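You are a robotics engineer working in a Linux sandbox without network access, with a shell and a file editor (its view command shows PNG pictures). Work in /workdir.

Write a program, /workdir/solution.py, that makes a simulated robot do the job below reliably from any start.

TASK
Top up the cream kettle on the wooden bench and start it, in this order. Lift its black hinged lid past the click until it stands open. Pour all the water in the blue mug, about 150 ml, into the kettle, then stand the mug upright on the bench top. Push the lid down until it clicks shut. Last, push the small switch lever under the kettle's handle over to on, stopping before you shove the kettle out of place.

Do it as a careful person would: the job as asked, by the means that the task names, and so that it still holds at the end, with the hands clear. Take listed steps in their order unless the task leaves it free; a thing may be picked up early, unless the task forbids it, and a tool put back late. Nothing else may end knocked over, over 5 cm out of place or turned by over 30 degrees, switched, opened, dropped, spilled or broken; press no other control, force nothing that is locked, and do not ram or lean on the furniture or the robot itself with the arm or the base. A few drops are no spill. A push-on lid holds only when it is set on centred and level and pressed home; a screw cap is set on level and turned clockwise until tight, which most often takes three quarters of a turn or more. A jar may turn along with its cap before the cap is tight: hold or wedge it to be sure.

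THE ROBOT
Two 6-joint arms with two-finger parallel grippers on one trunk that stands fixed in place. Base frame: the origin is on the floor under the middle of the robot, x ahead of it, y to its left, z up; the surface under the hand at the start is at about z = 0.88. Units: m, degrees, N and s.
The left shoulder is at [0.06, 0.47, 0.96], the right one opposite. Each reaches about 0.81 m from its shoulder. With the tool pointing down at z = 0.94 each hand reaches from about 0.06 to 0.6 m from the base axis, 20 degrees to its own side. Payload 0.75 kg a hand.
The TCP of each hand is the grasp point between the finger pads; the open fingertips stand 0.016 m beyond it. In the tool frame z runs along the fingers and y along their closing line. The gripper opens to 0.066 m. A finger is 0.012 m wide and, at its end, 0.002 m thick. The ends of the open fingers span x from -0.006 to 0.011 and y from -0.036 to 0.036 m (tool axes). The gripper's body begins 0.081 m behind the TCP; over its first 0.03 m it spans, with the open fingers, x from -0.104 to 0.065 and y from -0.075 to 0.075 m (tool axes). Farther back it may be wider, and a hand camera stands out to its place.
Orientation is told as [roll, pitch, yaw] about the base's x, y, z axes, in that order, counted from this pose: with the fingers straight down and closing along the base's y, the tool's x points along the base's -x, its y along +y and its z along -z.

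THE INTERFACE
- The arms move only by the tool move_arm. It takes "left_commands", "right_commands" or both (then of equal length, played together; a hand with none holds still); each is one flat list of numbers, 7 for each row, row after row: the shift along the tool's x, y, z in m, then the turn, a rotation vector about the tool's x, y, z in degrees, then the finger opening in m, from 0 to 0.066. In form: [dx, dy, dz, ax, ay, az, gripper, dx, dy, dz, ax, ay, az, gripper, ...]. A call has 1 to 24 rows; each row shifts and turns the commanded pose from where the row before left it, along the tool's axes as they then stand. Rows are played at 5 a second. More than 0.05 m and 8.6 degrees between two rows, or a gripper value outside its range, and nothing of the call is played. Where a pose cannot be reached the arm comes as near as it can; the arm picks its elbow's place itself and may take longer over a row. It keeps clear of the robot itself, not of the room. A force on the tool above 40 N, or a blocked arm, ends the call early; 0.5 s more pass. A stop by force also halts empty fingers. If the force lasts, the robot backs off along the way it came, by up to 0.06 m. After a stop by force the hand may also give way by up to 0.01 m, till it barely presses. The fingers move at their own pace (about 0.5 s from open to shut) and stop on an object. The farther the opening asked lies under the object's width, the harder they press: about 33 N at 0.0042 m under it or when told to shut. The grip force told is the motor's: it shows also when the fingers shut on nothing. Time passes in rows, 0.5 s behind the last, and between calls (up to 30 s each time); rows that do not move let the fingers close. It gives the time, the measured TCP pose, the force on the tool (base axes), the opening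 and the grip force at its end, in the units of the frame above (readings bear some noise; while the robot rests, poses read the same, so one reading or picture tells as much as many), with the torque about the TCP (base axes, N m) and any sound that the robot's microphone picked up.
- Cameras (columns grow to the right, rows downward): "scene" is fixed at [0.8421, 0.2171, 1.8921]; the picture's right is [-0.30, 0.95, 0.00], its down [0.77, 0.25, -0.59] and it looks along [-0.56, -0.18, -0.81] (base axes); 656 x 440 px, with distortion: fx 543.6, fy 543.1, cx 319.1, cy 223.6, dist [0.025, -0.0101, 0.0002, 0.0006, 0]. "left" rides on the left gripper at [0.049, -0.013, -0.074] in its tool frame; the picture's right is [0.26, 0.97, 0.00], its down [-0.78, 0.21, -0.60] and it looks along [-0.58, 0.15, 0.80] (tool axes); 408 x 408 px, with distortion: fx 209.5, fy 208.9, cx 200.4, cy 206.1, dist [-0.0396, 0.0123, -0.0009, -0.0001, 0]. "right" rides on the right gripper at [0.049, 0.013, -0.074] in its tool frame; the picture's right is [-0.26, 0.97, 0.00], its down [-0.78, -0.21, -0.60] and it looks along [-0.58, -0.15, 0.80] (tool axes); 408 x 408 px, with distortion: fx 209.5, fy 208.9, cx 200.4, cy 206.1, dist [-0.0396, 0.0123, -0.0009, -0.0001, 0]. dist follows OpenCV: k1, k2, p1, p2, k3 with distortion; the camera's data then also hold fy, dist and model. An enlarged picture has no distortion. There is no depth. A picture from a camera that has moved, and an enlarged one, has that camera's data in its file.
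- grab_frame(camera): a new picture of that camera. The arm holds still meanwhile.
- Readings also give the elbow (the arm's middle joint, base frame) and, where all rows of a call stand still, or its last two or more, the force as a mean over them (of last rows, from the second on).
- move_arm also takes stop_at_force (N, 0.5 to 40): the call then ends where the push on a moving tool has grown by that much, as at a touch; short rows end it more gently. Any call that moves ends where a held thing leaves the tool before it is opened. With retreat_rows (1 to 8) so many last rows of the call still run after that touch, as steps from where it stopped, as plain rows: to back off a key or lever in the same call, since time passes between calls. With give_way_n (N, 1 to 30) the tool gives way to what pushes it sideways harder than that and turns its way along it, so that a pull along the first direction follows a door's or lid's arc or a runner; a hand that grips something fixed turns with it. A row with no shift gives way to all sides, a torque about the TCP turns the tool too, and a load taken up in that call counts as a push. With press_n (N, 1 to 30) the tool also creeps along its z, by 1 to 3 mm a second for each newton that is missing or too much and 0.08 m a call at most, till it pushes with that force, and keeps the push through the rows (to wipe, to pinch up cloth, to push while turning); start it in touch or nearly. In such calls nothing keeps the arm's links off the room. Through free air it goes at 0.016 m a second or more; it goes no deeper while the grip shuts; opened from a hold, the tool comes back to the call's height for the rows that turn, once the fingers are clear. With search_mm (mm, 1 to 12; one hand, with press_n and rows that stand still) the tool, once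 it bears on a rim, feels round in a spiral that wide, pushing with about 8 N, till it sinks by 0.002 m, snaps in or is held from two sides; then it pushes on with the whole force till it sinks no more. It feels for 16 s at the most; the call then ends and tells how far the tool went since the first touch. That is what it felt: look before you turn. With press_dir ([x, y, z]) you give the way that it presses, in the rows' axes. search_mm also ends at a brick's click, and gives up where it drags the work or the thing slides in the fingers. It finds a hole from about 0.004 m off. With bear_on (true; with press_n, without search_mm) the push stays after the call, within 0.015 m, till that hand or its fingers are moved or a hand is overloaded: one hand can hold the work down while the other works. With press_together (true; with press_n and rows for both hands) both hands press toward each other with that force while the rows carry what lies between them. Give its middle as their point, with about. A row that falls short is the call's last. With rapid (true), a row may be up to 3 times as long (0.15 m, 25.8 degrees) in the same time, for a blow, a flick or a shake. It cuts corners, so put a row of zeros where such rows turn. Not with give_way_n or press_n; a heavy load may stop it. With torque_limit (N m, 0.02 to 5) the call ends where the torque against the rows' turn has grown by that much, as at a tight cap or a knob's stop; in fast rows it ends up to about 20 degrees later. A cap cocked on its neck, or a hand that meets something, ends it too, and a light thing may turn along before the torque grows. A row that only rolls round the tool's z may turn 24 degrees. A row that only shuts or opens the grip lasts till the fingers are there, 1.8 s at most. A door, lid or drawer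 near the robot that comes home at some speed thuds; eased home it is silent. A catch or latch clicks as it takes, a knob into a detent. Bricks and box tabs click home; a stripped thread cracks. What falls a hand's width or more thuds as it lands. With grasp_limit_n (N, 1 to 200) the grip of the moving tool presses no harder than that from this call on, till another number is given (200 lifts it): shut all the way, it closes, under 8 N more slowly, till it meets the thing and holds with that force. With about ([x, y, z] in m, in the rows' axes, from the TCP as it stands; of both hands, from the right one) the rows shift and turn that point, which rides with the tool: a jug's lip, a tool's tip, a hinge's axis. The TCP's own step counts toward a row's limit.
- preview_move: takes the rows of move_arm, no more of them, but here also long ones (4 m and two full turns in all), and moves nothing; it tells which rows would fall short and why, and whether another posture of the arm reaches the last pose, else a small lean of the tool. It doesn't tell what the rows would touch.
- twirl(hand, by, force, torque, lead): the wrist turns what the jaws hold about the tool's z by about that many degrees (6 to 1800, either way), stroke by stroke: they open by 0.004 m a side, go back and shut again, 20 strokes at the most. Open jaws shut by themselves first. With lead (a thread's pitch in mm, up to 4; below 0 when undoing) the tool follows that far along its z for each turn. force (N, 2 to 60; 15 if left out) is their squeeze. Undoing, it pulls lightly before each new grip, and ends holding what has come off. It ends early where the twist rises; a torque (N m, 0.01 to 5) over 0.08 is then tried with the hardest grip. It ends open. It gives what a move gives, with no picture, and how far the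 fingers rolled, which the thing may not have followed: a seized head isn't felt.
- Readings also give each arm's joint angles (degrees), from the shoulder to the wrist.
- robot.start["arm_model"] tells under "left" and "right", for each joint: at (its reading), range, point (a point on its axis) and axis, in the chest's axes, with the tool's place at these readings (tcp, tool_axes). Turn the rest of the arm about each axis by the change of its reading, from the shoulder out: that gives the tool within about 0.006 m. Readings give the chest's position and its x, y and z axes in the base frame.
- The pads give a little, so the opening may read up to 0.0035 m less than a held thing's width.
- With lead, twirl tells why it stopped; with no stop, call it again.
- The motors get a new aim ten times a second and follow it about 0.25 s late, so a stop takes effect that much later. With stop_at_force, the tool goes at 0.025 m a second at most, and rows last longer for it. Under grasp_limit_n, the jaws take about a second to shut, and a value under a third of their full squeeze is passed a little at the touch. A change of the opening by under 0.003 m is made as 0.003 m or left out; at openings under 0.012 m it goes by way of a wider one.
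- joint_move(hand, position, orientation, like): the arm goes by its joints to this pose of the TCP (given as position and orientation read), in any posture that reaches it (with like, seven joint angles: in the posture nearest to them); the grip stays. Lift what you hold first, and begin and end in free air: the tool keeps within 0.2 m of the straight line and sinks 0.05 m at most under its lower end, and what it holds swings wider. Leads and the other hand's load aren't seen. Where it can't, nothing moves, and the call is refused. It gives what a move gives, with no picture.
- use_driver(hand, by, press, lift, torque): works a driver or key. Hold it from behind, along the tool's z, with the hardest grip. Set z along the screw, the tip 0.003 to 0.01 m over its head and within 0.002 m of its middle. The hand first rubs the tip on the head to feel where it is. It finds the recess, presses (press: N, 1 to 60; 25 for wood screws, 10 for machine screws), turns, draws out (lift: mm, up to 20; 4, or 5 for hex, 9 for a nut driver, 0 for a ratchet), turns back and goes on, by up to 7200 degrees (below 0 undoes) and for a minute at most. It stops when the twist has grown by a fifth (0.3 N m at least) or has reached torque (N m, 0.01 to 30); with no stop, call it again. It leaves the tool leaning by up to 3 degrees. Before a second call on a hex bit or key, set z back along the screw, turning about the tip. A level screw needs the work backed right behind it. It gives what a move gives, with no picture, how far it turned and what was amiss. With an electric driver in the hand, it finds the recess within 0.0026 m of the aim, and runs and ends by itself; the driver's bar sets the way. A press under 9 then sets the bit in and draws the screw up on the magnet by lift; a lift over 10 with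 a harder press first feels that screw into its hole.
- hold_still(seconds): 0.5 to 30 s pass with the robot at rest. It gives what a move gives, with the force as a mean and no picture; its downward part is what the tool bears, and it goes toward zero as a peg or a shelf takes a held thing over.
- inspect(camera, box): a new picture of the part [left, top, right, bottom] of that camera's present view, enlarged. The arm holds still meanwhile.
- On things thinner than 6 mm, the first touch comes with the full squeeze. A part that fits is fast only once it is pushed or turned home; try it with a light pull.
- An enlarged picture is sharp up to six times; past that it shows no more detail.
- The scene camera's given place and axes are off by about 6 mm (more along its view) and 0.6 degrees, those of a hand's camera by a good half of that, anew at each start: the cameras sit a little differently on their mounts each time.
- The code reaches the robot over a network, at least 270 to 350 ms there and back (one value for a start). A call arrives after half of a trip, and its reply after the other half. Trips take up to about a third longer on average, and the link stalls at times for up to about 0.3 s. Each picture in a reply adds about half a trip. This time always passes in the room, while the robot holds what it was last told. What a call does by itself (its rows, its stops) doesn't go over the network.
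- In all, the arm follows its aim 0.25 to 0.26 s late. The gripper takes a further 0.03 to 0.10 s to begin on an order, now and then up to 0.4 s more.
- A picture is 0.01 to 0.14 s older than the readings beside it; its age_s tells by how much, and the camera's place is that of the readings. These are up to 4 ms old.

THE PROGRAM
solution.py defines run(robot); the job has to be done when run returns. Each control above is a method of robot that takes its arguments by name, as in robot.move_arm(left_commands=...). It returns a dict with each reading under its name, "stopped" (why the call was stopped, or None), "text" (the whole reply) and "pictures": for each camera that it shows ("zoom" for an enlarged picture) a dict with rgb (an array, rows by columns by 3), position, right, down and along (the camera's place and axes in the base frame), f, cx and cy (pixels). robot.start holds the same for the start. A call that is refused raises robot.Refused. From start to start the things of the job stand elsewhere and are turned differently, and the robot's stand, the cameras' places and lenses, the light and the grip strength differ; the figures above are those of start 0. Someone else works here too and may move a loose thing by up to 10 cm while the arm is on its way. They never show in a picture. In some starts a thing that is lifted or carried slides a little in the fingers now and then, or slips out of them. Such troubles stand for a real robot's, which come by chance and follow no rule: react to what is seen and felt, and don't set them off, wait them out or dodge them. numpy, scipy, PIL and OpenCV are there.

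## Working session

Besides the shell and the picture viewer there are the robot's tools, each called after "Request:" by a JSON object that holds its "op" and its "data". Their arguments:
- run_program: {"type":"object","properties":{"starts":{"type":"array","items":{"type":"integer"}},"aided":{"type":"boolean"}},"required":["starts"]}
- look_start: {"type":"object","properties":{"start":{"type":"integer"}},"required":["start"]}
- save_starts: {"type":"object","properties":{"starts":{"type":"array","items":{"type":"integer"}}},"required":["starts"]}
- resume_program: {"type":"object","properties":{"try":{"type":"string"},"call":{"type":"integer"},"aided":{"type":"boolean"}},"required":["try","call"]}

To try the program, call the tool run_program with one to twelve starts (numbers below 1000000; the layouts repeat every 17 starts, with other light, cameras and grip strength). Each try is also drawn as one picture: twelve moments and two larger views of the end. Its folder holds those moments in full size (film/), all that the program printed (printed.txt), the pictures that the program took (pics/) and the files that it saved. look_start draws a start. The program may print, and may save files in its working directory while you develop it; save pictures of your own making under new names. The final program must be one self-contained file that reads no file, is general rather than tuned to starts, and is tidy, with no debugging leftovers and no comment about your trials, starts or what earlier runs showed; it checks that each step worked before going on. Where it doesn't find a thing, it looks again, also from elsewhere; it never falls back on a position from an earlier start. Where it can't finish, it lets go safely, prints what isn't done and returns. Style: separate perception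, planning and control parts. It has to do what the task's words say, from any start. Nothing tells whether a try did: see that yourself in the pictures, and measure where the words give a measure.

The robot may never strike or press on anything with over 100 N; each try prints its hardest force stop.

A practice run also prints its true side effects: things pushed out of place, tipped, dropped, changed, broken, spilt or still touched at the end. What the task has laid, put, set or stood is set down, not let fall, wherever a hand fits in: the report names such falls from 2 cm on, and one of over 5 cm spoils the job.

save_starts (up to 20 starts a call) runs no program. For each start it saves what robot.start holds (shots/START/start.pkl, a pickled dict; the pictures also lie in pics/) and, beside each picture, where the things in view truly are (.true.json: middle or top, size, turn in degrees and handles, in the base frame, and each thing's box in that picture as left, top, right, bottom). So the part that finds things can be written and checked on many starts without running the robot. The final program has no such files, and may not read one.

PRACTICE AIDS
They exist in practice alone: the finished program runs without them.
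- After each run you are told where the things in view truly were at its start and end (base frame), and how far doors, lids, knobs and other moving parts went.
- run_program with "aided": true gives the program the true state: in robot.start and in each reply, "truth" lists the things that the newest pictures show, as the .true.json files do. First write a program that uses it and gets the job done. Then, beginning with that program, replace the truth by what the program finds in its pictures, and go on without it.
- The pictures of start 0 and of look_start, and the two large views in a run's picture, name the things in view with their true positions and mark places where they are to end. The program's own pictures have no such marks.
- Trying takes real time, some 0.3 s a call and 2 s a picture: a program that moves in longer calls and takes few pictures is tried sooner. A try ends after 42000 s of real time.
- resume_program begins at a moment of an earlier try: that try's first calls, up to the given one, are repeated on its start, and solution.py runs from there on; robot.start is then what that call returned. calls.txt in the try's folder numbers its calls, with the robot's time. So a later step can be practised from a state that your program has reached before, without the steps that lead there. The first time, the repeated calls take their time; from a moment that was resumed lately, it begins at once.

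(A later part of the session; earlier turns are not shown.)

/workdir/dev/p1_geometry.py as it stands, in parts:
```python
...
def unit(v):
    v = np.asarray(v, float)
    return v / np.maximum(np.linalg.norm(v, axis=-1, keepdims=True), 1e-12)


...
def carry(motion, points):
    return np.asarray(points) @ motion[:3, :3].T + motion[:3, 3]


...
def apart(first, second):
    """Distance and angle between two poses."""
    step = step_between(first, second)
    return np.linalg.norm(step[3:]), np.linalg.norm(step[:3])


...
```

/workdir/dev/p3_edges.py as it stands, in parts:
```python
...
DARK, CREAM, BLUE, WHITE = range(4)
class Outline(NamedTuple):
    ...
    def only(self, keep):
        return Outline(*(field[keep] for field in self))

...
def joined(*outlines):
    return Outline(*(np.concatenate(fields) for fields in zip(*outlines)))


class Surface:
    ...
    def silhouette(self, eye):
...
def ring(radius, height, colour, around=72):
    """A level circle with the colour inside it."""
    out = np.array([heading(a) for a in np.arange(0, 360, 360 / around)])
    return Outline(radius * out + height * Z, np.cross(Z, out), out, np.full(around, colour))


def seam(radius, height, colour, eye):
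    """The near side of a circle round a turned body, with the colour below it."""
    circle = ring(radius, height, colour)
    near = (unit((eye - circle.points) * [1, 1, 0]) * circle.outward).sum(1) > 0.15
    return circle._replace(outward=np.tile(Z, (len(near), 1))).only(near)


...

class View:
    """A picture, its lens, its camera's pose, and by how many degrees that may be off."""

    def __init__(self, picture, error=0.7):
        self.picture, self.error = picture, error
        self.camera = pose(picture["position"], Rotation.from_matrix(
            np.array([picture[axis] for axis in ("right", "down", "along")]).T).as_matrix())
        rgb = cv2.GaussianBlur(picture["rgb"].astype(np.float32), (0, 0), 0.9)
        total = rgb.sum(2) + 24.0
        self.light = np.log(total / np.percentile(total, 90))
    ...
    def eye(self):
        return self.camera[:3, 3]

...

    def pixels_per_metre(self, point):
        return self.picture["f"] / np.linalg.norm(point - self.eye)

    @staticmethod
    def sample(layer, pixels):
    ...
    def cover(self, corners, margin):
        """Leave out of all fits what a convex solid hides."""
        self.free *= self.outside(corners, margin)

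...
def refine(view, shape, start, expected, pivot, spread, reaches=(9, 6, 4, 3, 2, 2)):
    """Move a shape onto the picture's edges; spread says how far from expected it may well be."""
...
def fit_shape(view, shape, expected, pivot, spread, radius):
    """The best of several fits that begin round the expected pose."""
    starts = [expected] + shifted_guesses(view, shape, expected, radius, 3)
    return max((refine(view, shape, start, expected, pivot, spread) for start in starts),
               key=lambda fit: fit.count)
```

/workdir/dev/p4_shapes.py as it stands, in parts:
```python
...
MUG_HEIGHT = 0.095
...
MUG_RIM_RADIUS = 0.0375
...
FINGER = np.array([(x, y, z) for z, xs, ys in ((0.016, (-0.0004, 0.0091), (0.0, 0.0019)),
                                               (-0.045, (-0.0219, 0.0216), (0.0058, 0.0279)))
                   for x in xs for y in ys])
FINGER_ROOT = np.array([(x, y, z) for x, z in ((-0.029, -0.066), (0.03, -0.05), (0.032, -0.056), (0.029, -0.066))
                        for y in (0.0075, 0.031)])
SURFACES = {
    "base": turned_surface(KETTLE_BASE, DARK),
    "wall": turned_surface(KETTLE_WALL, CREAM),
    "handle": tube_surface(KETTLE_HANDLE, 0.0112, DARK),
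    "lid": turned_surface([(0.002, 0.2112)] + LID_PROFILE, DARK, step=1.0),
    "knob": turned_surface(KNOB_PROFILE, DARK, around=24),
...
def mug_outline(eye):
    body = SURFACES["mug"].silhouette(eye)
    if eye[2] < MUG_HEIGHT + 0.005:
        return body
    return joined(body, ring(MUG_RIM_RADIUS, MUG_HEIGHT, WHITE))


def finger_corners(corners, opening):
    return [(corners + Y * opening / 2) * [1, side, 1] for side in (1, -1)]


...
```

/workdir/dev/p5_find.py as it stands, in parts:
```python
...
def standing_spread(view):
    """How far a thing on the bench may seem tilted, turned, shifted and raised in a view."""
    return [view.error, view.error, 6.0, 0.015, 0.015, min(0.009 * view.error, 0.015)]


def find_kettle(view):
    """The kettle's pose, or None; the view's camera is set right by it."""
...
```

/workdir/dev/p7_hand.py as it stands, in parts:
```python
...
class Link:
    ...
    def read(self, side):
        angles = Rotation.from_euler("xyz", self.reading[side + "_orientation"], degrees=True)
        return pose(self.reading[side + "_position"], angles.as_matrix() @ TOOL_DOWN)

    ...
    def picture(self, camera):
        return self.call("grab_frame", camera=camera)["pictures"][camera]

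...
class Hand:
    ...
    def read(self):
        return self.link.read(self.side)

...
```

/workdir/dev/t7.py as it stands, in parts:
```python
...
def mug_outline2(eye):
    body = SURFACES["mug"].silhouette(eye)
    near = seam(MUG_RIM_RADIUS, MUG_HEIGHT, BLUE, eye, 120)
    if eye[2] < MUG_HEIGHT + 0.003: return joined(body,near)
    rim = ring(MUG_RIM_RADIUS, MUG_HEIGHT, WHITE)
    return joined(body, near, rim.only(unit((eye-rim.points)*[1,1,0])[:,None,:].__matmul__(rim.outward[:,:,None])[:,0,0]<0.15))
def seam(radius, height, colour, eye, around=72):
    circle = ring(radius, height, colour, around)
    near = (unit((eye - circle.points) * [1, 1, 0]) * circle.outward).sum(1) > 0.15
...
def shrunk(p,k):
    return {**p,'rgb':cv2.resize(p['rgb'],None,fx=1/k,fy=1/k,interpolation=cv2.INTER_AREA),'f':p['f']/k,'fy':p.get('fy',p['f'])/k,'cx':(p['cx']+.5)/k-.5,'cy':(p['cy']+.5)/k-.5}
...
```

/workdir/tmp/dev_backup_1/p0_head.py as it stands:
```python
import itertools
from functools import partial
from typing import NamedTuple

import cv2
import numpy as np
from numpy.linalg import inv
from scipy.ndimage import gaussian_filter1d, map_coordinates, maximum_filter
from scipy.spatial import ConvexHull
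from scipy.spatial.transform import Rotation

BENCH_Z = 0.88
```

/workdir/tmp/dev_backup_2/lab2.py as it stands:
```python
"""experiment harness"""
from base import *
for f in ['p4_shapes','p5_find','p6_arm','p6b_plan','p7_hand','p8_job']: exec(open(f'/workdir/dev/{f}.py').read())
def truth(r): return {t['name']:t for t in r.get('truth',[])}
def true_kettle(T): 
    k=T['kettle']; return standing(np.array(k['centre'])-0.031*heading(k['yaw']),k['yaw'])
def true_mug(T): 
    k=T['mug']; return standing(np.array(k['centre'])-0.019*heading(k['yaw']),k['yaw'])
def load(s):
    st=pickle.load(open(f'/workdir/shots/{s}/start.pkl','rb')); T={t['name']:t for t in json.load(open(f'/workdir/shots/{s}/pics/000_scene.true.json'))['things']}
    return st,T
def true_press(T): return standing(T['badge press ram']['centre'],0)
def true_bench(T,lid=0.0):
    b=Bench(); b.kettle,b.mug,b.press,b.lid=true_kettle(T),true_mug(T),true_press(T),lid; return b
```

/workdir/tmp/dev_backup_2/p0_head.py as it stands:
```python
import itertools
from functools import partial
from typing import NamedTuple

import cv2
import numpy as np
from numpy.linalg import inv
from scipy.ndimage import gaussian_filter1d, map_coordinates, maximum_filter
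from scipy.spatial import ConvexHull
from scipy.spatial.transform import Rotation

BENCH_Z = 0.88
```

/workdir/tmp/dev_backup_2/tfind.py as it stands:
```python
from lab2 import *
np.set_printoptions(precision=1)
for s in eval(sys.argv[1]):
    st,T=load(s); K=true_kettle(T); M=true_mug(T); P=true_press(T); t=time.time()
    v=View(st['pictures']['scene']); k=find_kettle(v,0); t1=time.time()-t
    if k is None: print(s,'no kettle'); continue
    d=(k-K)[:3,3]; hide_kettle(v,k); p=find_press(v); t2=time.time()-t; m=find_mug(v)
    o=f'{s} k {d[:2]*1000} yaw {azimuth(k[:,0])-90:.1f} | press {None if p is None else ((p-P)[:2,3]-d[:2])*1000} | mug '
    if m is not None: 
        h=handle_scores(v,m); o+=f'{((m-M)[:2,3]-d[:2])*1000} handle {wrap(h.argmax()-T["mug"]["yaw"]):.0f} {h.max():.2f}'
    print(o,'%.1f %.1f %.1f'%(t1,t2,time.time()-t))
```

```bash
cd /workdir; python3 - <<'E'
def sub(f,a,b):
    s=open(f).read(); assert s.count(a)==1,(f,a,s.count(a)); open(f,'w').write(s.replace(a,b))
f='dev/p3_edges.py'
sub(f,'''def seam(radius, height, colour, eye):
    """The near side of a circle round a turned body, with the colour below it."""
    circle = ring(radius, height, colour)
    near = (unit((eye - circle.points) * [1, 1, 0]) * circle.outward).sum(1) > 0.15
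    return circle._replace(outward=np.tile(Z, (len(near), 1))).only(near)
''','''def near_side(circle, eye):
    return (unit((eye - circle.points) * [1, 1, 0]) * circle.outward).sum(1) > 0.15


def seam(radius, height, colour, eye, around=72):
    """The near side of a circle round a turned body, with the colour below it."""
    circle = ring(radius, height, colour, around)
    return circle._replace(outward=np.tile(Z, (around, 1))).only(near_side(circle, eye))
''')
sub(f,'''class View:
''','''def shrunk(picture, times):
    """A smaller picture, in which the soft edges of near things are sharp."""
    return {**picture, "rgb": cv2.resize(picture["rgb"], None, fx=1 / times, fy=1 / times, interpolation=cv2.INTER_AREA),
            "f": picture["f"] / times, "fy": picture.get("fy", picture["f"]) / times,
            "cx": (picture["cx"] + 0.5) / times - 0.5, "cy": (picture["cy"] + 0.5) / times - 0.5}


class View:
''')
sub(f,'''    def pixels_per_metre(self, point):
        return self.picture["f"] / np.linalg.norm(point - self.eye)

''','')
f='dev/p4_shapes.py'
sub(f,'''    body = SURFACES["mug"].silhouette(eye)
    if eye[2] < MUG_HEIGHT + 0.005:
        return body
    return joined(body, ring(MUG_RIM_RADIUS, MUG_HEIGHT, WHITE))
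''','''    rim = ring(MUG_RIM_RADIUS, MUG_HEIGHT, WHITE)
    return joined(SURFACES["mug"].silhouette(eye), seam(MUG_RIM_RADIUS, MUG_HEIGHT, BLUE, eye, around=108),
                  rim.only(~near_side(rim, eye) & (eye[2] > MUG_HEIGHT + 0.003)))
''')
E
cd dev; python3 - <<'E'
s=open('tfind.py').read().replace('find_kettle(v,0)','find_kettle(v)').replace("o+=f'{((m-M)","f=refine(v,mug_outline,m,m,m[:3,3],standing_spread(v)); o+=f'{f.support:.2f} {f.count} {((m-M)"); open('tfind.py','w').write(s)
E
python3 tfind.py "range(17)" | cut -c1-130
cat > t8.py <<'E'
from lab2 import *
np.set_printoptions(precision=1)
for run in sys.argv[1:]:
    L=pickle.load(open(f'/workdir/runs/{run}/log.pkl','rb')); o=run
    for i,l in enumerate(L):
        if 'fit' not in l or l['held'] is not None or l['tag'] in('survey','pour'): continue
        mug=l['tag']=='take_mug'; R=[]
        shape=mug_outline if mug else partial(kettle_outline,lid=l['lid'] if l['tag']!='switch_on' or l['count']>100 else None,switch=None if l['tag']!='switch_on' else (14 if i==len(L)-1 else 0))
        for k in (1,2):
            v=View(shrunk(l['pic'],k)); v.camera=l['camera']
            for f in finger_corners(np.r_[FINGER,FINGER_ROOT],l['g']): v.cover(carry(l['tool'],f),3//k)
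            R.append(fit_shape(v,shape,l['at'],l['tool'][:3,3],[2.2]*3+[0.009]*3,45//k))
        o+=f" |{l['tag'][-5:]} {R[0].support:.2f}>{R[1].support:.2f} {apart(inv(R[0].pose)@l['tool'],inv(R[1].pose)@l['tool'])[0]*1000:.1f}"
    print(o)
E
python3 t8.py 017_start2 016_start11 016_start0 017_start12 017_start5 017_start15
```

```text
0 k [-3.5 -8.9] yaw 0.3 | press [4.5 4.9] | mug 0.60 121 [-2.2 -3.9] handle -2 0.40 0.7 1.5 1.8
1 k [1.1 7.1] yaw -0.1 | press [ 7.9 -5.1] | mug 0.71 120 [2.4 1.8] handle -4 0.28 0.7 1.4 1.8
2 k [-6.8 -7.4] yaw -0.1 | press [ 7.8 -0.6] | mug 0.59 75 [-0.9  0.8] handle 169 0.00 0.8 1.4 1.8
3 k [-1.4 -1.8] yaw 0.5 | press [14.4 -2.2] | mug 0.72 142 [ 0.9 -1.4] handle -1 0.79 0.8 1.4 1.7
4 k [ 3.8 -6.1] yaw -0.1 | press [ 3.2 -5.9] | mug 0.63 114 [-0.1  0.2] handle -30 0.00 0.8 1.3 1.6
5 k [ 7.7 11.2] yaw 0.4 | press [ 7.3 12.8] | mug  0.7 1.1 1.4
6 k [-4.  -6.4] yaw -0.5 | press [ 7.  -7.6] | mug 0.67 78 [ 2.4 -5. ] handle -1 0.62 0.7 1.4 1.7
7 k [17.9  9.8] yaw 1.1 | press [1.1 8.2] | mug 0.69 132 [ 6.6 10.6] handle -6 0.00 0.7 1.4 1.7
8 k [  3.5 -12.9] yaw 2.2 | press [-26.5   4.9] | mug 0.65 135 [-0.6 -0.9] handle 3 0.04 0.7 1.2 1.5
9 k [-7.5 -2.8] yaw -0.3 | press [ 2.5 -5.2] | mug 0.81 153 [-0.9 -3.1] handle 170 0.00 0.7 1.3 1.6
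10 k [-11.6  -9.8] yaw -0.2 | press [ 6.6 -6.2] | mug 0.66 127 [-3.6 -3.8] handle 1 0.23 0.8 1.4 1.7
11 k [8.6 7.3] yaw 0.7 | press [0.4 4.7] | mug 0.71 137 [ 3.9 -1.7] handle 154 0.00 0.7 1.4 1.7
12 k [ -4.3 -13.3] yaw -0.8 | press [ 3.3 -4.7] | mug 0.71 110 [0.5 1. ] handle 1 0.05 0.7 1.3 1.6
13 k [-8.5 12.2] yaw -0.7 | press [9.5 1.8] | mug 0.72 91 [1.3 6.8] handle -1 0.10 0.7 1.1 1.4
14 k [ 2.3 -3.8] yaw 0.4 | press [-1.3 -4.2] | mug 0.80 96 [-0.9 -2.5] handle 168 0.00 0.9 1.5 1.8
15 k [ 3.4 -9.2] yaw -0.3 | press [ 3.6 -6.8] | mug 0.63 97 [ 0.2 -0.8] handle -1 0.00 0.8 1.6 1.9
16 k [ 4.9 -6.2] yaw 0.2 | press [ 8.1 -1.8] | mug 0.86 138 [-0.  1.] handle 14 0.00 0.9 1.5 1.9
017_start2 |ettle 0.80>0.72 0.3 |ettle 0.88>0.85 0.8 |_knob 0.80>0.81 1.1 |_knob 0.64>0.76 0.3 |e_mug 0.97>0.98 0.4 |e_mug 0.98>0.98 0.7 |_knob 0.66>0.61 3.7 |_knob 0.61>0.61 1.0 |ch_on 0.64>0.73 6.1 |ch_on 0.58>0.70 4.3 |ch_on 0.55>0.63 1.8 |ch_on 0.53>0.56 0.4
016_start11 |ettle 0.83>0.73 1.3 |ettle 0.87>0.91 0.7 |_knob 0.80>0.81 1.9 |_knob 0.74>0.83 0.6 |e_mug 0.98>0.99 0.4 |_knob 0.66>0.65 1.1 |_knob 0.57>0.62 1.1 |ch_on 0.65>0.70 0.2 |ch_on 0.77>0.77 0.3 |ch_on 0.81>0.82 0.4 |ch_on 0.61>0.79 0.5
016_start0 |ettle 0.80>0.75 2.0 |ettle 0.87>0.88 1.1 |_knob 0.77>0.78 1.2 |_knob 0.65>0.82 0.5 |e_mug 0.90>0.99 1.2 |_knob 0.73>0.68 1.5 |_knob 0.62>0.56 1.1 |ch_on 0.68>0.77 1.2 |ch_on 0.70>0.71 2.7 |ch_on 0.59>0.58 0.2 |ch_on 0.52>0.55 0.4
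017_start12 |ettle 0.77>0.77 1.3 |ettle 0.81>0.80 0.8 |_knob 0.82>0.84 1.1 |_knob 0.79>0.78 4.7 |e_mug 0.87>0.89 0.6 |_knob 0.66>0.69 1.7 |_knob 0.60>0.56 3.8 |ch_on 0.73>0.73 3.0 |ch_on 0.68>0.77 0.9 |ch_on 0.58>0.65 1.3 |ch_on 0.64>0.66 0.5
017_start5 |ettle 0.72>0.74 1.4 |ettle 0.79>0.84 1.3 |_knob 0.74>0.81 1.3 |_knob 0.75>0.84 0.4 |e_mug 0.90>0.91 0.4 |_knob 0.63>0.60 0.7 |_knob 0.62>0.56 0.7 |ch_on 0.62>0.69 2.6 |ch_on 0.77>0.77 0.8 |ch_on 0.66>0.75 0.9 |ch_on 0.60>0.76 0.3
017_start15 |ettle 0.81>0.76 1.5 |ettle 0.89>0.88 1.3 |_knob 0.77>0.81 1.0 |_knob 0.61>0.57 4.1 |e_mug 0.85>0.89 1.0 |_knob 0.67>0.60 0.8 |_knob 0.61>0.60 1.1 |ch_on 0.71>0.79 3.4 |ch_on 0.69>0.72 0.9 |ch_on 0.65>0.67 0.3 |ch_on 0.53>0.60 1.3
```

```bash
cd /workdir; ls; ls dev; wc -l dev/p*.py; cat solution.py; cat dev/p0_head.py dev/p1_geometry.py
```

```text
dev
pics
runs
shots
solution.py
start0
tmp
__pycache__
base.py
bundle.py
cal.py
ex.py
exp_pour.py
fing0.py
fing1.py
fric.py
fric2.py
fric3.py
fric4.py
kfit.py
kfit2.py
kfit3.py
kin.py
krect.py
lab.py
lab2.py
lab3.py
mfit.py
mont.py
mont2.py
ov0.py
p0_head.py
p1_geometry.py
p3_edges.py
p4_shapes.py
p5_find.py
p6_arm.py
p6b_plan.py
p7_hand.py
p8_job.py
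t2.py
t3.py
t4.py
t5.py
t6.py
t7.py
t8.py
tcal.py
tfind.py
tplan.py
tpress.py
tsw.py
tvis.py
   14 dev/p0_head.py
   98 dev/p1_geometry.py
  300 dev/p3_edges.py
  116 dev/p4_shapes.py
  112 dev/p5_find.py
  110 dev/p6_arm.py
  237 dev/p6b_plan.py
  129 dev/p7_hand.py
  360 dev/p8_job.py
 1476 total
import sys; sys.path.insert(0,'/workdir/dev')
from lab3 import run
import itertools
from contextlib import contextmanager, suppress
from functools import partial
from typing import NamedTuple

import cv2
import numpy as np
from numpy.linalg import inv
from scipy.linalg import block_diag
from scipy.ndimage import gaussian_filter1d, map_coordinates, maximum_filter
from scipy.spatial import ConvexHull
from scipy.spatial.transform import Rotation

BENCH_Z = 0.88
# ---------------------------------------------------------------------------
# Geometry helpers. A pose is a 4 x 4 matrix; angles are in degrees.
# ---------------------------------------------------------------------------

X, Y, Z = np.eye(3)
TOOL_DOWN = np.diag([-1.0, 1.0, -1.0])


def unit(v):
    v = np.asarray(v, float)
    return v / np.maximum(np.linalg.norm(v, axis=-1, keepdims=True), 1e-12)


def turn(axis, angle):
    return Rotation.from_rotvec(unit(axis) * np.radians(angle)).as_matrix()


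def turn_vector(rotation):
    return Rotation.from_matrix(rotation).as_rotvec(degrees=True)


def turn_by(vector):
    return Rotation.from_rotvec(vector, degrees=True).as_matrix()


def pose(place=(0.0, 0.0, 0.0), rotation=np.eye(3)):
    matrix = np.eye(4)
    matrix[:3, :3], matrix[:3, 3] = rotation, place
    return matrix


def swing(pivot, rotation):
    """The rigid motion that turns everything about a point."""
    return pose(pivot - rotation @ pivot, rotation)


def carry(motion, points):
    return np.asarray(points) @ motion[:3, :3].T + motion[:3, 3]


def heading(angle):
    return np.array([np.cos(np.radians(angle)), np.sin(np.radians(angle)), 0.0])


def azimuth(vector):
    return np.degrees(np.arctan2(vector[1], vector[0]))


def wrap(angle):
    return (angle + 180.0) % 360.0 - 180.0


def aim(bearing, dip, roll=0.0):
    """Tool axes with the fingers pointing along a bearing, so far below level."""
    return turn(Z, bearing) @ turn(Y, dip - 90.0) @ TOOL_DOWN @ turn(Z, roll)


def step_between(first, second):
    """The turn and the shift, in base axes, that lead from one pose to another."""
    return np.r_[turn_vector(second[:3, :3] @ first[:3, :3].T), second[:3, 3] - first[:3, 3]]


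def nudged(at, step):
    return pose(at[:3, 3] + step[3:], turn_by(step[:3]) @ at[:3, :3])


def blend(first, second, share):
    return nudged(first, share * step_between(first, second))


def apart(first, second):
    """Distance and angle between two poses."""
    step = step_between(first, second)
    return np.linalg.norm(step[3:]), np.linalg.norm(step[:3])


def tilt_of(at):
    return np.degrees(np.arccos(np.clip(at[2, 2], -1, 1)))


def standing(place, yaw):
    """Pose of a thing that stands upright on the bench."""
    return pose([place[0], place[1], BENCH_Z], turn(Z, yaw))


def placed(spot, point, rotation):
    """The pose with these axes that brings a spot of its own frame to a point."""
    return pose(point - rotation @ spot, rotation)


def stepped(poses, length, angle):
    """A path through these poses in short steps, without the first pose."""
    path = []
    for start, end in zip(poses, poses[1:]):
        distance, turned = apart(start, end)
        count = int(max(1, np.ceil(distance / length), np.ceil(turned / angle)))
        path += [blend(start, end, share) for share in np.arange(1, count + 1) / count]
    return path
```

```bash
cd /workdir; cat dev/p3_edges.py dev/p4_shapes.py
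```

```text
# ---------------------------------------------------------------------------
# Perception: outlines of shapes, and fitting them to pictures.
# ---------------------------------------------------------------------------

DARK, CREAM, BLUE, WHITE = range(4)


class Outline(NamedTuple):
    """Points on a thing's edges, the ways along and out across each, and the colour inside."""
    points: np.ndarray
    along: np.ndarray
    outward: np.ndarray
    colour: np.ndarray

    def only(self, keep):
        return Outline(*(field[keep] for field in self))

    def moved(self, motion):
        back = motion[:3, :3].T
        return Outline(carry(motion, self.points), self.along @ back, self.outward @ back, self.colour)


def joined(*outlines):
    return Outline(*(np.concatenate(fields) for fields in zip(*outlines)))


class Surface:
    """Pairs of neighbouring surface points; the silhouette runs between those that face apart."""

    def __init__(self, grids, colour):
        ends = [np.concatenate(grid, axis=-1) for grid in grids]
        self.first = np.concatenate([part.reshape(-1, 6) for g in ends for part in (g[:-1], g[:, :-1])])
        self.second = np.concatenate([part.reshape(-1, 6) for g in ends for part in (g[1:], g[:, 1:])])
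        self.colour = colour

    def silhouette(self, eye):
        a, b = (((eye - end[:, :3]) * end[:, 3:]).sum(1) for end in (self.first, self.second))
        cross = a * b < 0
        share = (a[cross] / (a[cross] - b[cross]))[:, None]
        found = self.first[cross] + share * (self.second[cross] - self.first[cross])
        points, normals = found[:, :3], unit(found[:, 3:])
        return Outline(points, unit(np.cross(points - eye, normals)), normals,
                       np.full(len(points), self.colour))


def turned_surface(profile, colour, around=72, step=0.006):
    """A solid of revolution from its (radius, height) corners, listed from the bottom up."""
    rows = []
    for start, end in zip(np.array(profile[:-1]), np.array(profile[1:])):
        along = unit(end - start)
        for share in np.linspace(0, 1, int(np.linalg.norm(end - start) / step) + 2):
            rows.append([*(start + share * (end - start)), along[1], -along[0]])
    radius, height, out, up = np.array(rows).T[:, :, None, None]
    spokes = np.array([heading(a) for a in np.linspace(0, 360, around + 1)])
    return Surface([(radius * spokes + height * Z, out * spokes + up * Z)], colour)


def spaced(path, step):
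    """Points at even steps along a line of corners."""
    path = np.array(path, float)
    length = np.r_[0, np.cumsum(np.linalg.norm(np.diff(path, axis=0), axis=1))]
    at = np.linspace(0, length[-1], int(length[-1] / step) + 2)
    return np.stack([np.interp(at, length, column) for column in path.T], axis=1)


def tube_surface(path, radius, colour, step=0.005):
    """A round bar along a path that lies in the x-z plane."""
    line = spaced(path, step)
    side = np.cross(unit(np.gradient(line, axis=0)), Y)
    angle = np.linspace(0, 2 * np.pi, 13)[None, :, None]
    normals = np.cos(angle) * side[:, None] + np.sin(angle) * Y
    return Surface([(line[:, None] + radius * normals, normals)], colour)


def hull_surface(corners, colour, step=0.003):
    """The convex solid with these corners."""
    hull = ConvexHull(corners)
    grids = []
    for face, neighbours in enumerate(hull.neighbors):
        for other in neighbours[neighbours > face]:
            normals = hull.equations[[face, other], :3]
            if normals[0] @ normals[1] < 0.9999:
                edge = np.intersect1d(hull.simplices[face], hull.simplices[other])
                line = spaced(hull.points[edge], step)
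                line = (line[:-1] + line[1:]) / 2
                grids.append((np.stack([line, line], 1), np.broadcast_to(normals, (len(line), 2, 3))))
    return Surface(grids, colour)


def box_corners(low, high):
    return np.array(list(itertools.product(*zip(low, high))))


def box_points(low, high, step=0.015):
    axes = [np.linspace(a, b, int((b - a) / step) + 2) for a, b in zip(low, high)]
    return np.stack(np.meshgrid(*axes), axis=-1).reshape(-1, 3)


def ring(radius, height, colour, around=72):
    """A level circle with the colour inside it."""
    out = np.array([heading(a) for a in np.arange(0, 360, 360 / around)])
    return Outline(radius * out + height * Z, np.cross(Z, out), out, np.full(around, colour))


def near_side(circle, eye):
    return (unit((eye - circle.points) * [1, 1, 0]) * circle.outward).sum(1) > 0.15


def seam(radius, height, colour, eye, around=72):
    """The near side of a circle round a turned body, with the colour below it."""
    circle = ring(radius, height, colour, around)
    return circle._replace(outward=np.tile(Z, (around, 1))).only(near_side(circle, eye))


def unhidden(outline, eye, profile, reach=0.26):
    """The part of an outline that a turned body with this profile does not hide."""
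    steps = np.arange(0.004, reach, 0.004)[None, :, None]
    rays = outline.points[:, None] + steps * unit(eye - outline.points)[:, None]
    radius, height = np.array(profile).T
    body = np.interp(rays[..., 2], height, radius, left=0, right=0) - 0.0008
    return outline.only(~(np.hypot(rays[..., 0], rays[..., 1]) < body).any(1))


def shrunk(picture, times):
    """A smaller picture, in which the soft edges of near things are sharp."""
    return {**picture, "rgb": cv2.resize(picture["rgb"], None, fx=1 / times, fy=1 / times, interpolation=cv2.INTER_AREA),
            "f": picture["f"] / times, "fy": picture.get("fy", picture["f"]) / times,
            "cx": (picture["cx"] + 0.5) / times - 0.5, "cy": (picture["cy"] + 0.5) / times - 0.5}


class View:
    """A picture, its lens, its camera's pose, and by how many degrees that may be off."""

    def __init__(self, picture, error=0.7):
        self.picture, self.error = picture, error
        self.camera = pose(picture["position"], Rotation.from_matrix(
            np.array([picture[axis] for axis in ("right", "down", "along")]).T).as_matrix())
        rgb = cv2.GaussianBlur(picture["rgb"].astype(np.float32), (0, 0), 0.9)
        total = rgb.sum(2) + 24.0
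        self.light = np.log(total / np.percentile(total, 90))
        self.blue = (rgb[..., 2] - rgb[..., 0]) / total
        self.green = (rgb[..., 1] - rgb[..., 0]) / total
        self.height, self.width = total.shape
        self.free = np.zeros(total.shape, np.float32)
        self.free[3:-3, 3:-3] = 1.0

    @property
    def eye(self):
        return self.camera[:3, 3]

    def pixels(self, points):
        local = (np.asarray(points) - self.eye) @ self.camera[:3, :3]
        depth = np.maximum(local[..., 2], 0.005)
        x, y = np.clip(local[..., 0] / depth, -2, 2), np.clip(local[..., 1] / depth, -2, 2)
        k1, k2, p1, p2, _ = self.picture.get("dist", np.zeros(5))
        r2 = x * x + y * y
        scale = 1 + k1 * r2 + k2 * r2 * r2
        u = x * scale + 2 * p1 * x * y + p2 * (r2 + 2 * x * x)
        v = y * scale + p1 * (r2 + 2 * y * y) + 2 * p2 * x * y
        focal = self.picture["f"]
        return np.stack([focal * u + self.picture["cx"],
                         self.picture.get("fy", focal) * v + self.picture["cy"]], axis=-1)

    def shows(self, points, margin=0):
        column, row = np.moveaxis(self.pixels(points), -1, 0)
        return (((np.asarray(points) - self.eye) @ self.camera[:3, 2] > 0.02) & (column > margin) & (row > margin)
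                & (column < self.width - margin) & (row < self.height - margin))

    @staticmethod
    def sample(layer, pixels):
        flat = pixels.reshape(-1, 2)
        values = map_coordinates(layer, [flat[:, 1], flat[:, 0]], order=1, mode="nearest")
        return values.reshape(pixels.shape[:-1])

    def outside(self, corners, margin):
        """The pixels that lie more than a margin off a convex solid."""
        solid = np.zeros(self.free.shape, np.uint8)
        cv2.fillConvexPoly(solid, cv2.convexHull(np.round(self.pixels(corners)).astype(np.int32)), 1)
        return cv2.dilate(solid, np.ones((2 * margin + 1,) * 2, np.uint8)) == 0

    def cover(self, corners, margin):
        """Leave out of all fits what a convex solid hides."""
        self.free *= self.outside(corners, margin)

    def trace(self, outline):
        """Each outline point's pixel, and the direction across the edge there."""
        here = self.pixels(outline.points)
        across = unit(self.pixels(outline.points + 2e-4 * outline.along) - here)[:, ::-1] * [1, -1]
        outward = self.pixels(outline.points + 2e-4 * outline.outward) - here
        return here, across * np.sign((across * outward).sum(1, keepdims=True))

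    def contrast(self, pixels, across, colour, gap=1.3):
        """From 0 to 1: how much the picture looks like the expected edge at these pixels."""
        inner, outer = pixels - gap * across, pixels + gap * across
        light_in, blue_in = self.sample(self.light, inner), self.sample(self.blue, inner)
        lighter = self.sample(self.light, outer) - light_in
        bluer = self.sample(self.blue, outer) - blue_in
        dark = lighter / 0.5 * np.clip((-0.15 - light_in) / 0.4, 0, 1)
        cream = np.hypot(lighter / 0.4, bluer / 0.07) * np.clip((light_in + 1.1) / 0.4, 0, 1) - 0.1
        blue = (lighter / 1.0 - bluer / 0.16) * np.clip((blue_in + 0.14) / 0.08, 0, 1)
        white = -lighter / 0.35 * np.clip((blue_in + 0.14) / 0.06, 0, 1) * np.clip((light_in + 0.9) / 0.4, 0, 1)
        strength = np.maximum(np.choose(colour, [dark, cream, blue, white]), 0)
        return strength / (0.6 + strength) * self.sample(self.free, pixels)

    def agreement(self, outline, slack=1.5):
        """The contrast at each outline point, or up to slack pixels beside it."""
        here, across = self.trace(outline)
        offsets = np.linspace(-slack, slack, 3)[None, :, None]
        return self.contrast(here[:, None] + offsets * across[:, None], across[:, None],
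                             outline.colour[:, None]).max(1)

    def match(self, outline, slack=1.5):
        """Mean contrast along the part of an outline that is in view."""
        return self.agreement(outline, slack).sum() / (self.sample(self.free, self.pixels(outline.points)).sum() + 5.0)


class Fit(NamedTuple):
    """A shape's pose, the share and number of its edge points that agree, and the pose's covariance."""
    pose: np.ndarray
    support: float
    count: int
    doubt: np.ndarray


def seen_outline(view, shape, at):
    return shape(carry(inv(at), view.eye)).moved(at)


def nearest_edges(view, outline, reach):
    """Offset in pixels to the likeliest edge across each outline point, and its contrast."""
    here, across = view.trace(outline)
    offsets = np.arange(-reach - 1.0, reach + 1.01, 0.5)
    profile = view.contrast(here[:, None] + offsets[None, :, None] * across[:, None],
                            across[:, None], outline.colour[:, None])
    before, middle, after = profile[:, :-2], profile[:, 1:-1], profile[:, 2:]
    peaks = np.where((middle >= before) & (middle > after), middle, 0.0)
    best = (peaks * np.exp(-0.5 * (offsets[1:-1] / reach) ** 2)).argmax(1)
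    rows = np.arange(len(best))
    low, top, high = before[rows, best], middle[rows, best], after[rows, best]
    fine = np.clip(0.25 * (high - low) / np.maximum(2 * top - low - high, 1e-6), -0.25, 0.25)
    return here, across, offsets[best + 1] + fine, peaks[rows, best] * view.sample(view.free, here)


def refine(view, shape, start, expected, pivot, spread, reaches=(9, 6, 4, 3, 2, 2)):
    """Move a shape onto the picture's edges; spread says how far from expected it may well be."""
    spread = np.array(spread, float)

    def motion(steps):
        return pose(steps[3:] * spread[3:]) @ swing(pivot, turn_by(steps[:3] * spread[:3]))

    offset = start @ inv(expected)
    steps = np.r_[turn_vector(offset[:3, :3]), carry(offset, pivot) - pivot] / spread
    for reach in reaches:
        at = motion(steps) @ expected
        outline = seen_outline(view, shape, at)
        here, across, gap, strength = nearest_edges(view, outline, reach)
        points = carry(inv(motion(steps)), outline.points)
        slope = np.stack([((view.pixels(carry(motion(steps + 0.01 * one), points)) - here) * across).sum(1)
                          for one in np.eye(6)], axis=1) / 0.01
        change = np.zeros(6)
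        for scale in (reach, reach / 2, reach / 3, reach / 3):
            weight = 0.25 * strength ** 2 / (1 + ((gap - slope @ change) / scale) ** 2) ** 2
            evidence = slope.T @ (weight[:, None] * slope)
            change = np.linalg.solve(evidence + np.eye(6), slope.T @ (weight * gap) - steps)
        steps = steps + change
    at = motion(steps) @ expected
    here, _, gap, strength = nearest_edges(view, seen_outline(view, shape, at), 2)
    agree = int(((strength > 0.2) & (np.abs(gap) < 1.5)).sum())
    return Fit(at, agree / max(view.sample(view.free, here).sum(), 1.0), agree,
               inv(evidence + 0.1 * np.eye(6)) * np.outer(spread, spread))


def shifted_guesses(view, shape, expected, radius, count):
    """Poses at which the shape, slid across the picture by up to radius pixels, matches best."""
    outline = seen_outline(view, shape, expected)
    outline = outline.only(view.shows(outline.points, margin=-radius))
    if len(outline.points) < 10:
        return []
    outline = outline.only(slice(None, None, max(1, len(outline.points) // 160)))
    here, across = view.trace(outline)
    steps = np.arange(-radius, radius + 1, 3.0)
    shifts = np.stack(np.meshgrid(steps, steps), axis=-1)
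    score = view.contrast(here + shifts[:, :, None], across, outline.colour, gap=3.0).sum(2)
    peaks = np.argwhere(score == maximum_filter(score, size=5))
    middle = outline.points.mean(0)
    sideways = np.linalg.svd((middle - view.eye)[None])[2][1:]
    slope = (view.pixels(middle + 1e-3 * sideways) - view.pixels(middle)) / 1e-3
    guesses = []
    for row, column in sorted(peaks, key=lambda peak: -score[tuple(peak)])[:count]:
        target = middle + np.linalg.solve(slope.T, shifts[row, column]) @ sideways
        bend = np.cross(unit(middle - view.eye), unit(target - view.eye))
        guesses.append(swing(view.eye, turn_by(np.degrees(bend))) @ expected)
    return guesses


def fit_shape(view, shape, expected, pivot, spread, radius):
    """The best of several fits that begin round the expected pose."""
    starts = [expected] + shifted_guesses(view, shape, expected, radius, 3)
    return max((refine(view, shape, start, expected, pivot, spread) for start in starts),
               key=lambda fit: fit.count)
# ---------------------------------------------------------------------------
# Perception: the shapes of the things. Each has its origin on the bench under
# its axis, z up and x toward its handle.
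# ---------------------------------------------------------------------------

KETTLE_WALL = [(0.0778, 0.0316), (0.0745, 0.08), (0.0676, 0.14), (0.0591, 0.2086)]
KETTLE_BASE = [(0.0865, 0.0), (0.0885, 0.0), (0.0885, 0.022), (0.0865, 0.022)]
KETTLE_PROFILE = KETTLE_BASE[1:3] + [(0.0778, 0.0221)] + KETTLE_WALL + [(0.0591, 0.212)]
KETTLE_RIM_HEIGHT = 0.212
KETTLE_SPOUT = [(-0.04, 0.043, 0.212), (-0.08, 0.0, 0.212), (-0.04, -0.043, 0.212)]
KETTLE_HANDLE = [(x, 0.0, z) for x, z in (
    (0.0798, 0.0535), (0.101, 0.0583), (0.1134, 0.063), (0.122, 0.0705), (0.1267, 0.0809),
    (0.1276, 0.0941), (0.1224, 0.1674), (0.1196, 0.1801), (0.1134, 0.189), (0.1039, 0.1941),
    (0.0909, 0.1953), (0.0631, 0.1939))]
LID_PROFILE = [(0.057, 0.2113), (0.059, 0.2133), (0.059, 0.2153), (0.055, 0.2173),
               (0.04, 0.2209), (0.02, 0.223), (0.002, 0.2237)]
LID_FRONT = -0.040
LID_HINGE = np.array([0.062, 0.0, 0.215])
LID_OPEN = 82.0
KNOB = np.array([-0.013, 0.0, 0.238])
KNOB_PROFILE = [(0.0058, 0.2247), (0.0058, 0.2306), (0.0096, 0.2336), (0.0116, 0.2366),
                (0.0116, 0.2393), (0.0086, 0.2418), (0.001, 0.2423)]
SWITCH_BEARING = -60.0
SWITCH_PIVOT = np.array([0.0726, 0.0, 0.038])
SWITCH_PADDLE = box_corners((0.0978, -0.0111, 0.034), (0.1247, 0.0111, 0.042))
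SWITCH_SPOT = np.array([0.116, 0.0, 0.042])
SWITCH_ON = 14.0

MUG_PROFILE = [(0.0357, 0.0013), (0.0368, 0.0041), (0.039, 0.093), (0.038, 0.0945)]
MUG_HEIGHT = 0.095
MUG_RADIUS = 0.039
MUG_RIM_RADIUS = 0.0375
MUG_HANDLE = [(0.039 + 0.0315 * np.cos(a), 0.0, 0.052 + 0.029 * np.sin(a))
              for a in np.radians(np.linspace(-80, 80, 12))]

PRESS_FRAME = [((-0.10, -0.06, 0.0), (0.16, 0.06, 0.015)), ((0.10, -0.02, 0.015), (0.145, 0.02, 0.21)),
               ((-0.02, -0.02, 0.14), (0.10, 0.02, 0.18))]
PRESS_STEEL = [((-0.033, -0.033, 0.015), (0.033, 0.033, 0.03)), ((-0.028, -0.028, 0.10), (0.028, 0.028, 0.125)),
               ((-0.01, -0.01, 0.125), (0.01, 0.01, 0.23)), ((0.021, -0.055, 0.406), (0.049, 0.055, 0.434))]
PRESS_LEVER = [(0.13, 0.0, 0.21), (0.035, 0.0, 0.42)]

FINGER = np.array([(x, y, z) for z, xs, ys in ((0.016, (-0.0004, 0.0091), (0.0, 0.0019)),
                                               (-0.045, (-0.0219, 0.0216), (0.0058, 0.0279)))
                   for x in xs for y in ys])
FINGER_ROOT = np.array([(x, y, z) for x, z in ((-0.029, -0.066), (0.03, -0.05), (0.032, -0.056), (0.029, -0.066))
                        for y in (0.0075, 0.031)])

SURFACES = {
    "base": turned_surface(KETTLE_BASE, DARK),
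    "wall": turned_surface(KETTLE_WALL, CREAM),
    "handle": tube_surface(KETTLE_HANDLE, 0.0112, DARK),
    "lid": turned_surface([(0.002, 0.2112)] + LID_PROFILE, DARK, step=1.0),
    "knob": turned_surface(KNOB_PROFILE, DARK, around=24),
    "paddle": hull_surface(SWITCH_PADDLE, DARK),
    "mug": turned_surface([(0.0337, 0.0013)] + MUG_PROFILE, BLUE, step=0.004),
    "mug handle": tube_surface(MUG_HANDLE, 0.0062, BLUE, step=0.003),
}


def part_outline(name, placing, eye):
    return SURFACES[name].silhouette(carry(inv(placing), eye)).moved(placing)


def lid_placing(angle):
    return swing(LID_HINGE, turn(Y, angle))


def switch_placing(angle):
    return pose(rotation=turn(Z, SWITCH_BEARING)) @ swing(SWITCH_PIVOT, turn(Y, angle))


def lid_outline(angle, eye):
    placing = lid_placing(angle)
    disc = SURFACES["lid"].silhouette(carry(inv(placing), eye))
    disc = disc.only(disc.points[:, 0] > LID_FRONT).moved(placing)
    return joined(disc, part_outline("knob", placing @ pose(KNOB * X), eye))


def switch_outline(angle, eye):
    return unhidden(part_outline("paddle", switch_placing(angle), eye), eye, KETTLE_PROFILE)


def kettle_outline(eye, lid=None, switch=None):
    """The kettle's edges; lid or switch is None where its angle isn't known."""
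    wall = SURFACES["wall"].silhouette(eye)
    top = seam(*KETTLE_WALL[-1], CREAM, eye)
    parts = [SURFACES["base"].silhouette(eye), SURFACES["handle"].silhouette(eye),
             seam(*KETTLE_WALL[0], DARK, eye), top.only(top.points[:, 0] > -0.025),
             wall.only((wall.points[:, 0] > -0.03) | (wall.points[:, 2] < 0.17))]
    if lid is not None:
        parts.append(lid_outline(lid, eye))
    if switch is not None:
        parts.append(switch_outline(switch, eye))
    return unhidden(joined(*parts), eye, KETTLE_PROFILE)


def kettle_body_outline(eye):
    """The edges that are the same however the kettle is turned."""
    parts = [SURFACES[name].silhouette(eye) for name in ("base", "wall")]
    seams = [seam(*KETTLE_WALL[0], DARK, eye), seam(*KETTLE_WALL[-1], CREAM, eye)]
    return unhidden(joined(*parts, *seams), eye, KETTLE_PROFILE)


def mug_outline(eye):
    rim = ring(MUG_RIM_RADIUS, MUG_HEIGHT, WHITE)
    return joined(SURFACES["mug"].silhouette(eye), seam(MUG_RIM_RADIUS, MUG_HEIGHT, BLUE, eye, around=108),
                  rim.only(~near_side(rim, eye) & (eye[2] > MUG_HEIGHT + 0.003)))


def finger_corners(corners, opening):
    return [(corners + Y * opening / 2) * [1, side, 1] for side in (1, -1)]


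def fingers_outline(eye, opening=0.066):
    edges = joined(*(hull_surface(finger, DARK).silhouette(eye) for finger in finger_corners(FINGER, opening)))
    return edges.only(edges.points[:, 2] > -0.03)
```

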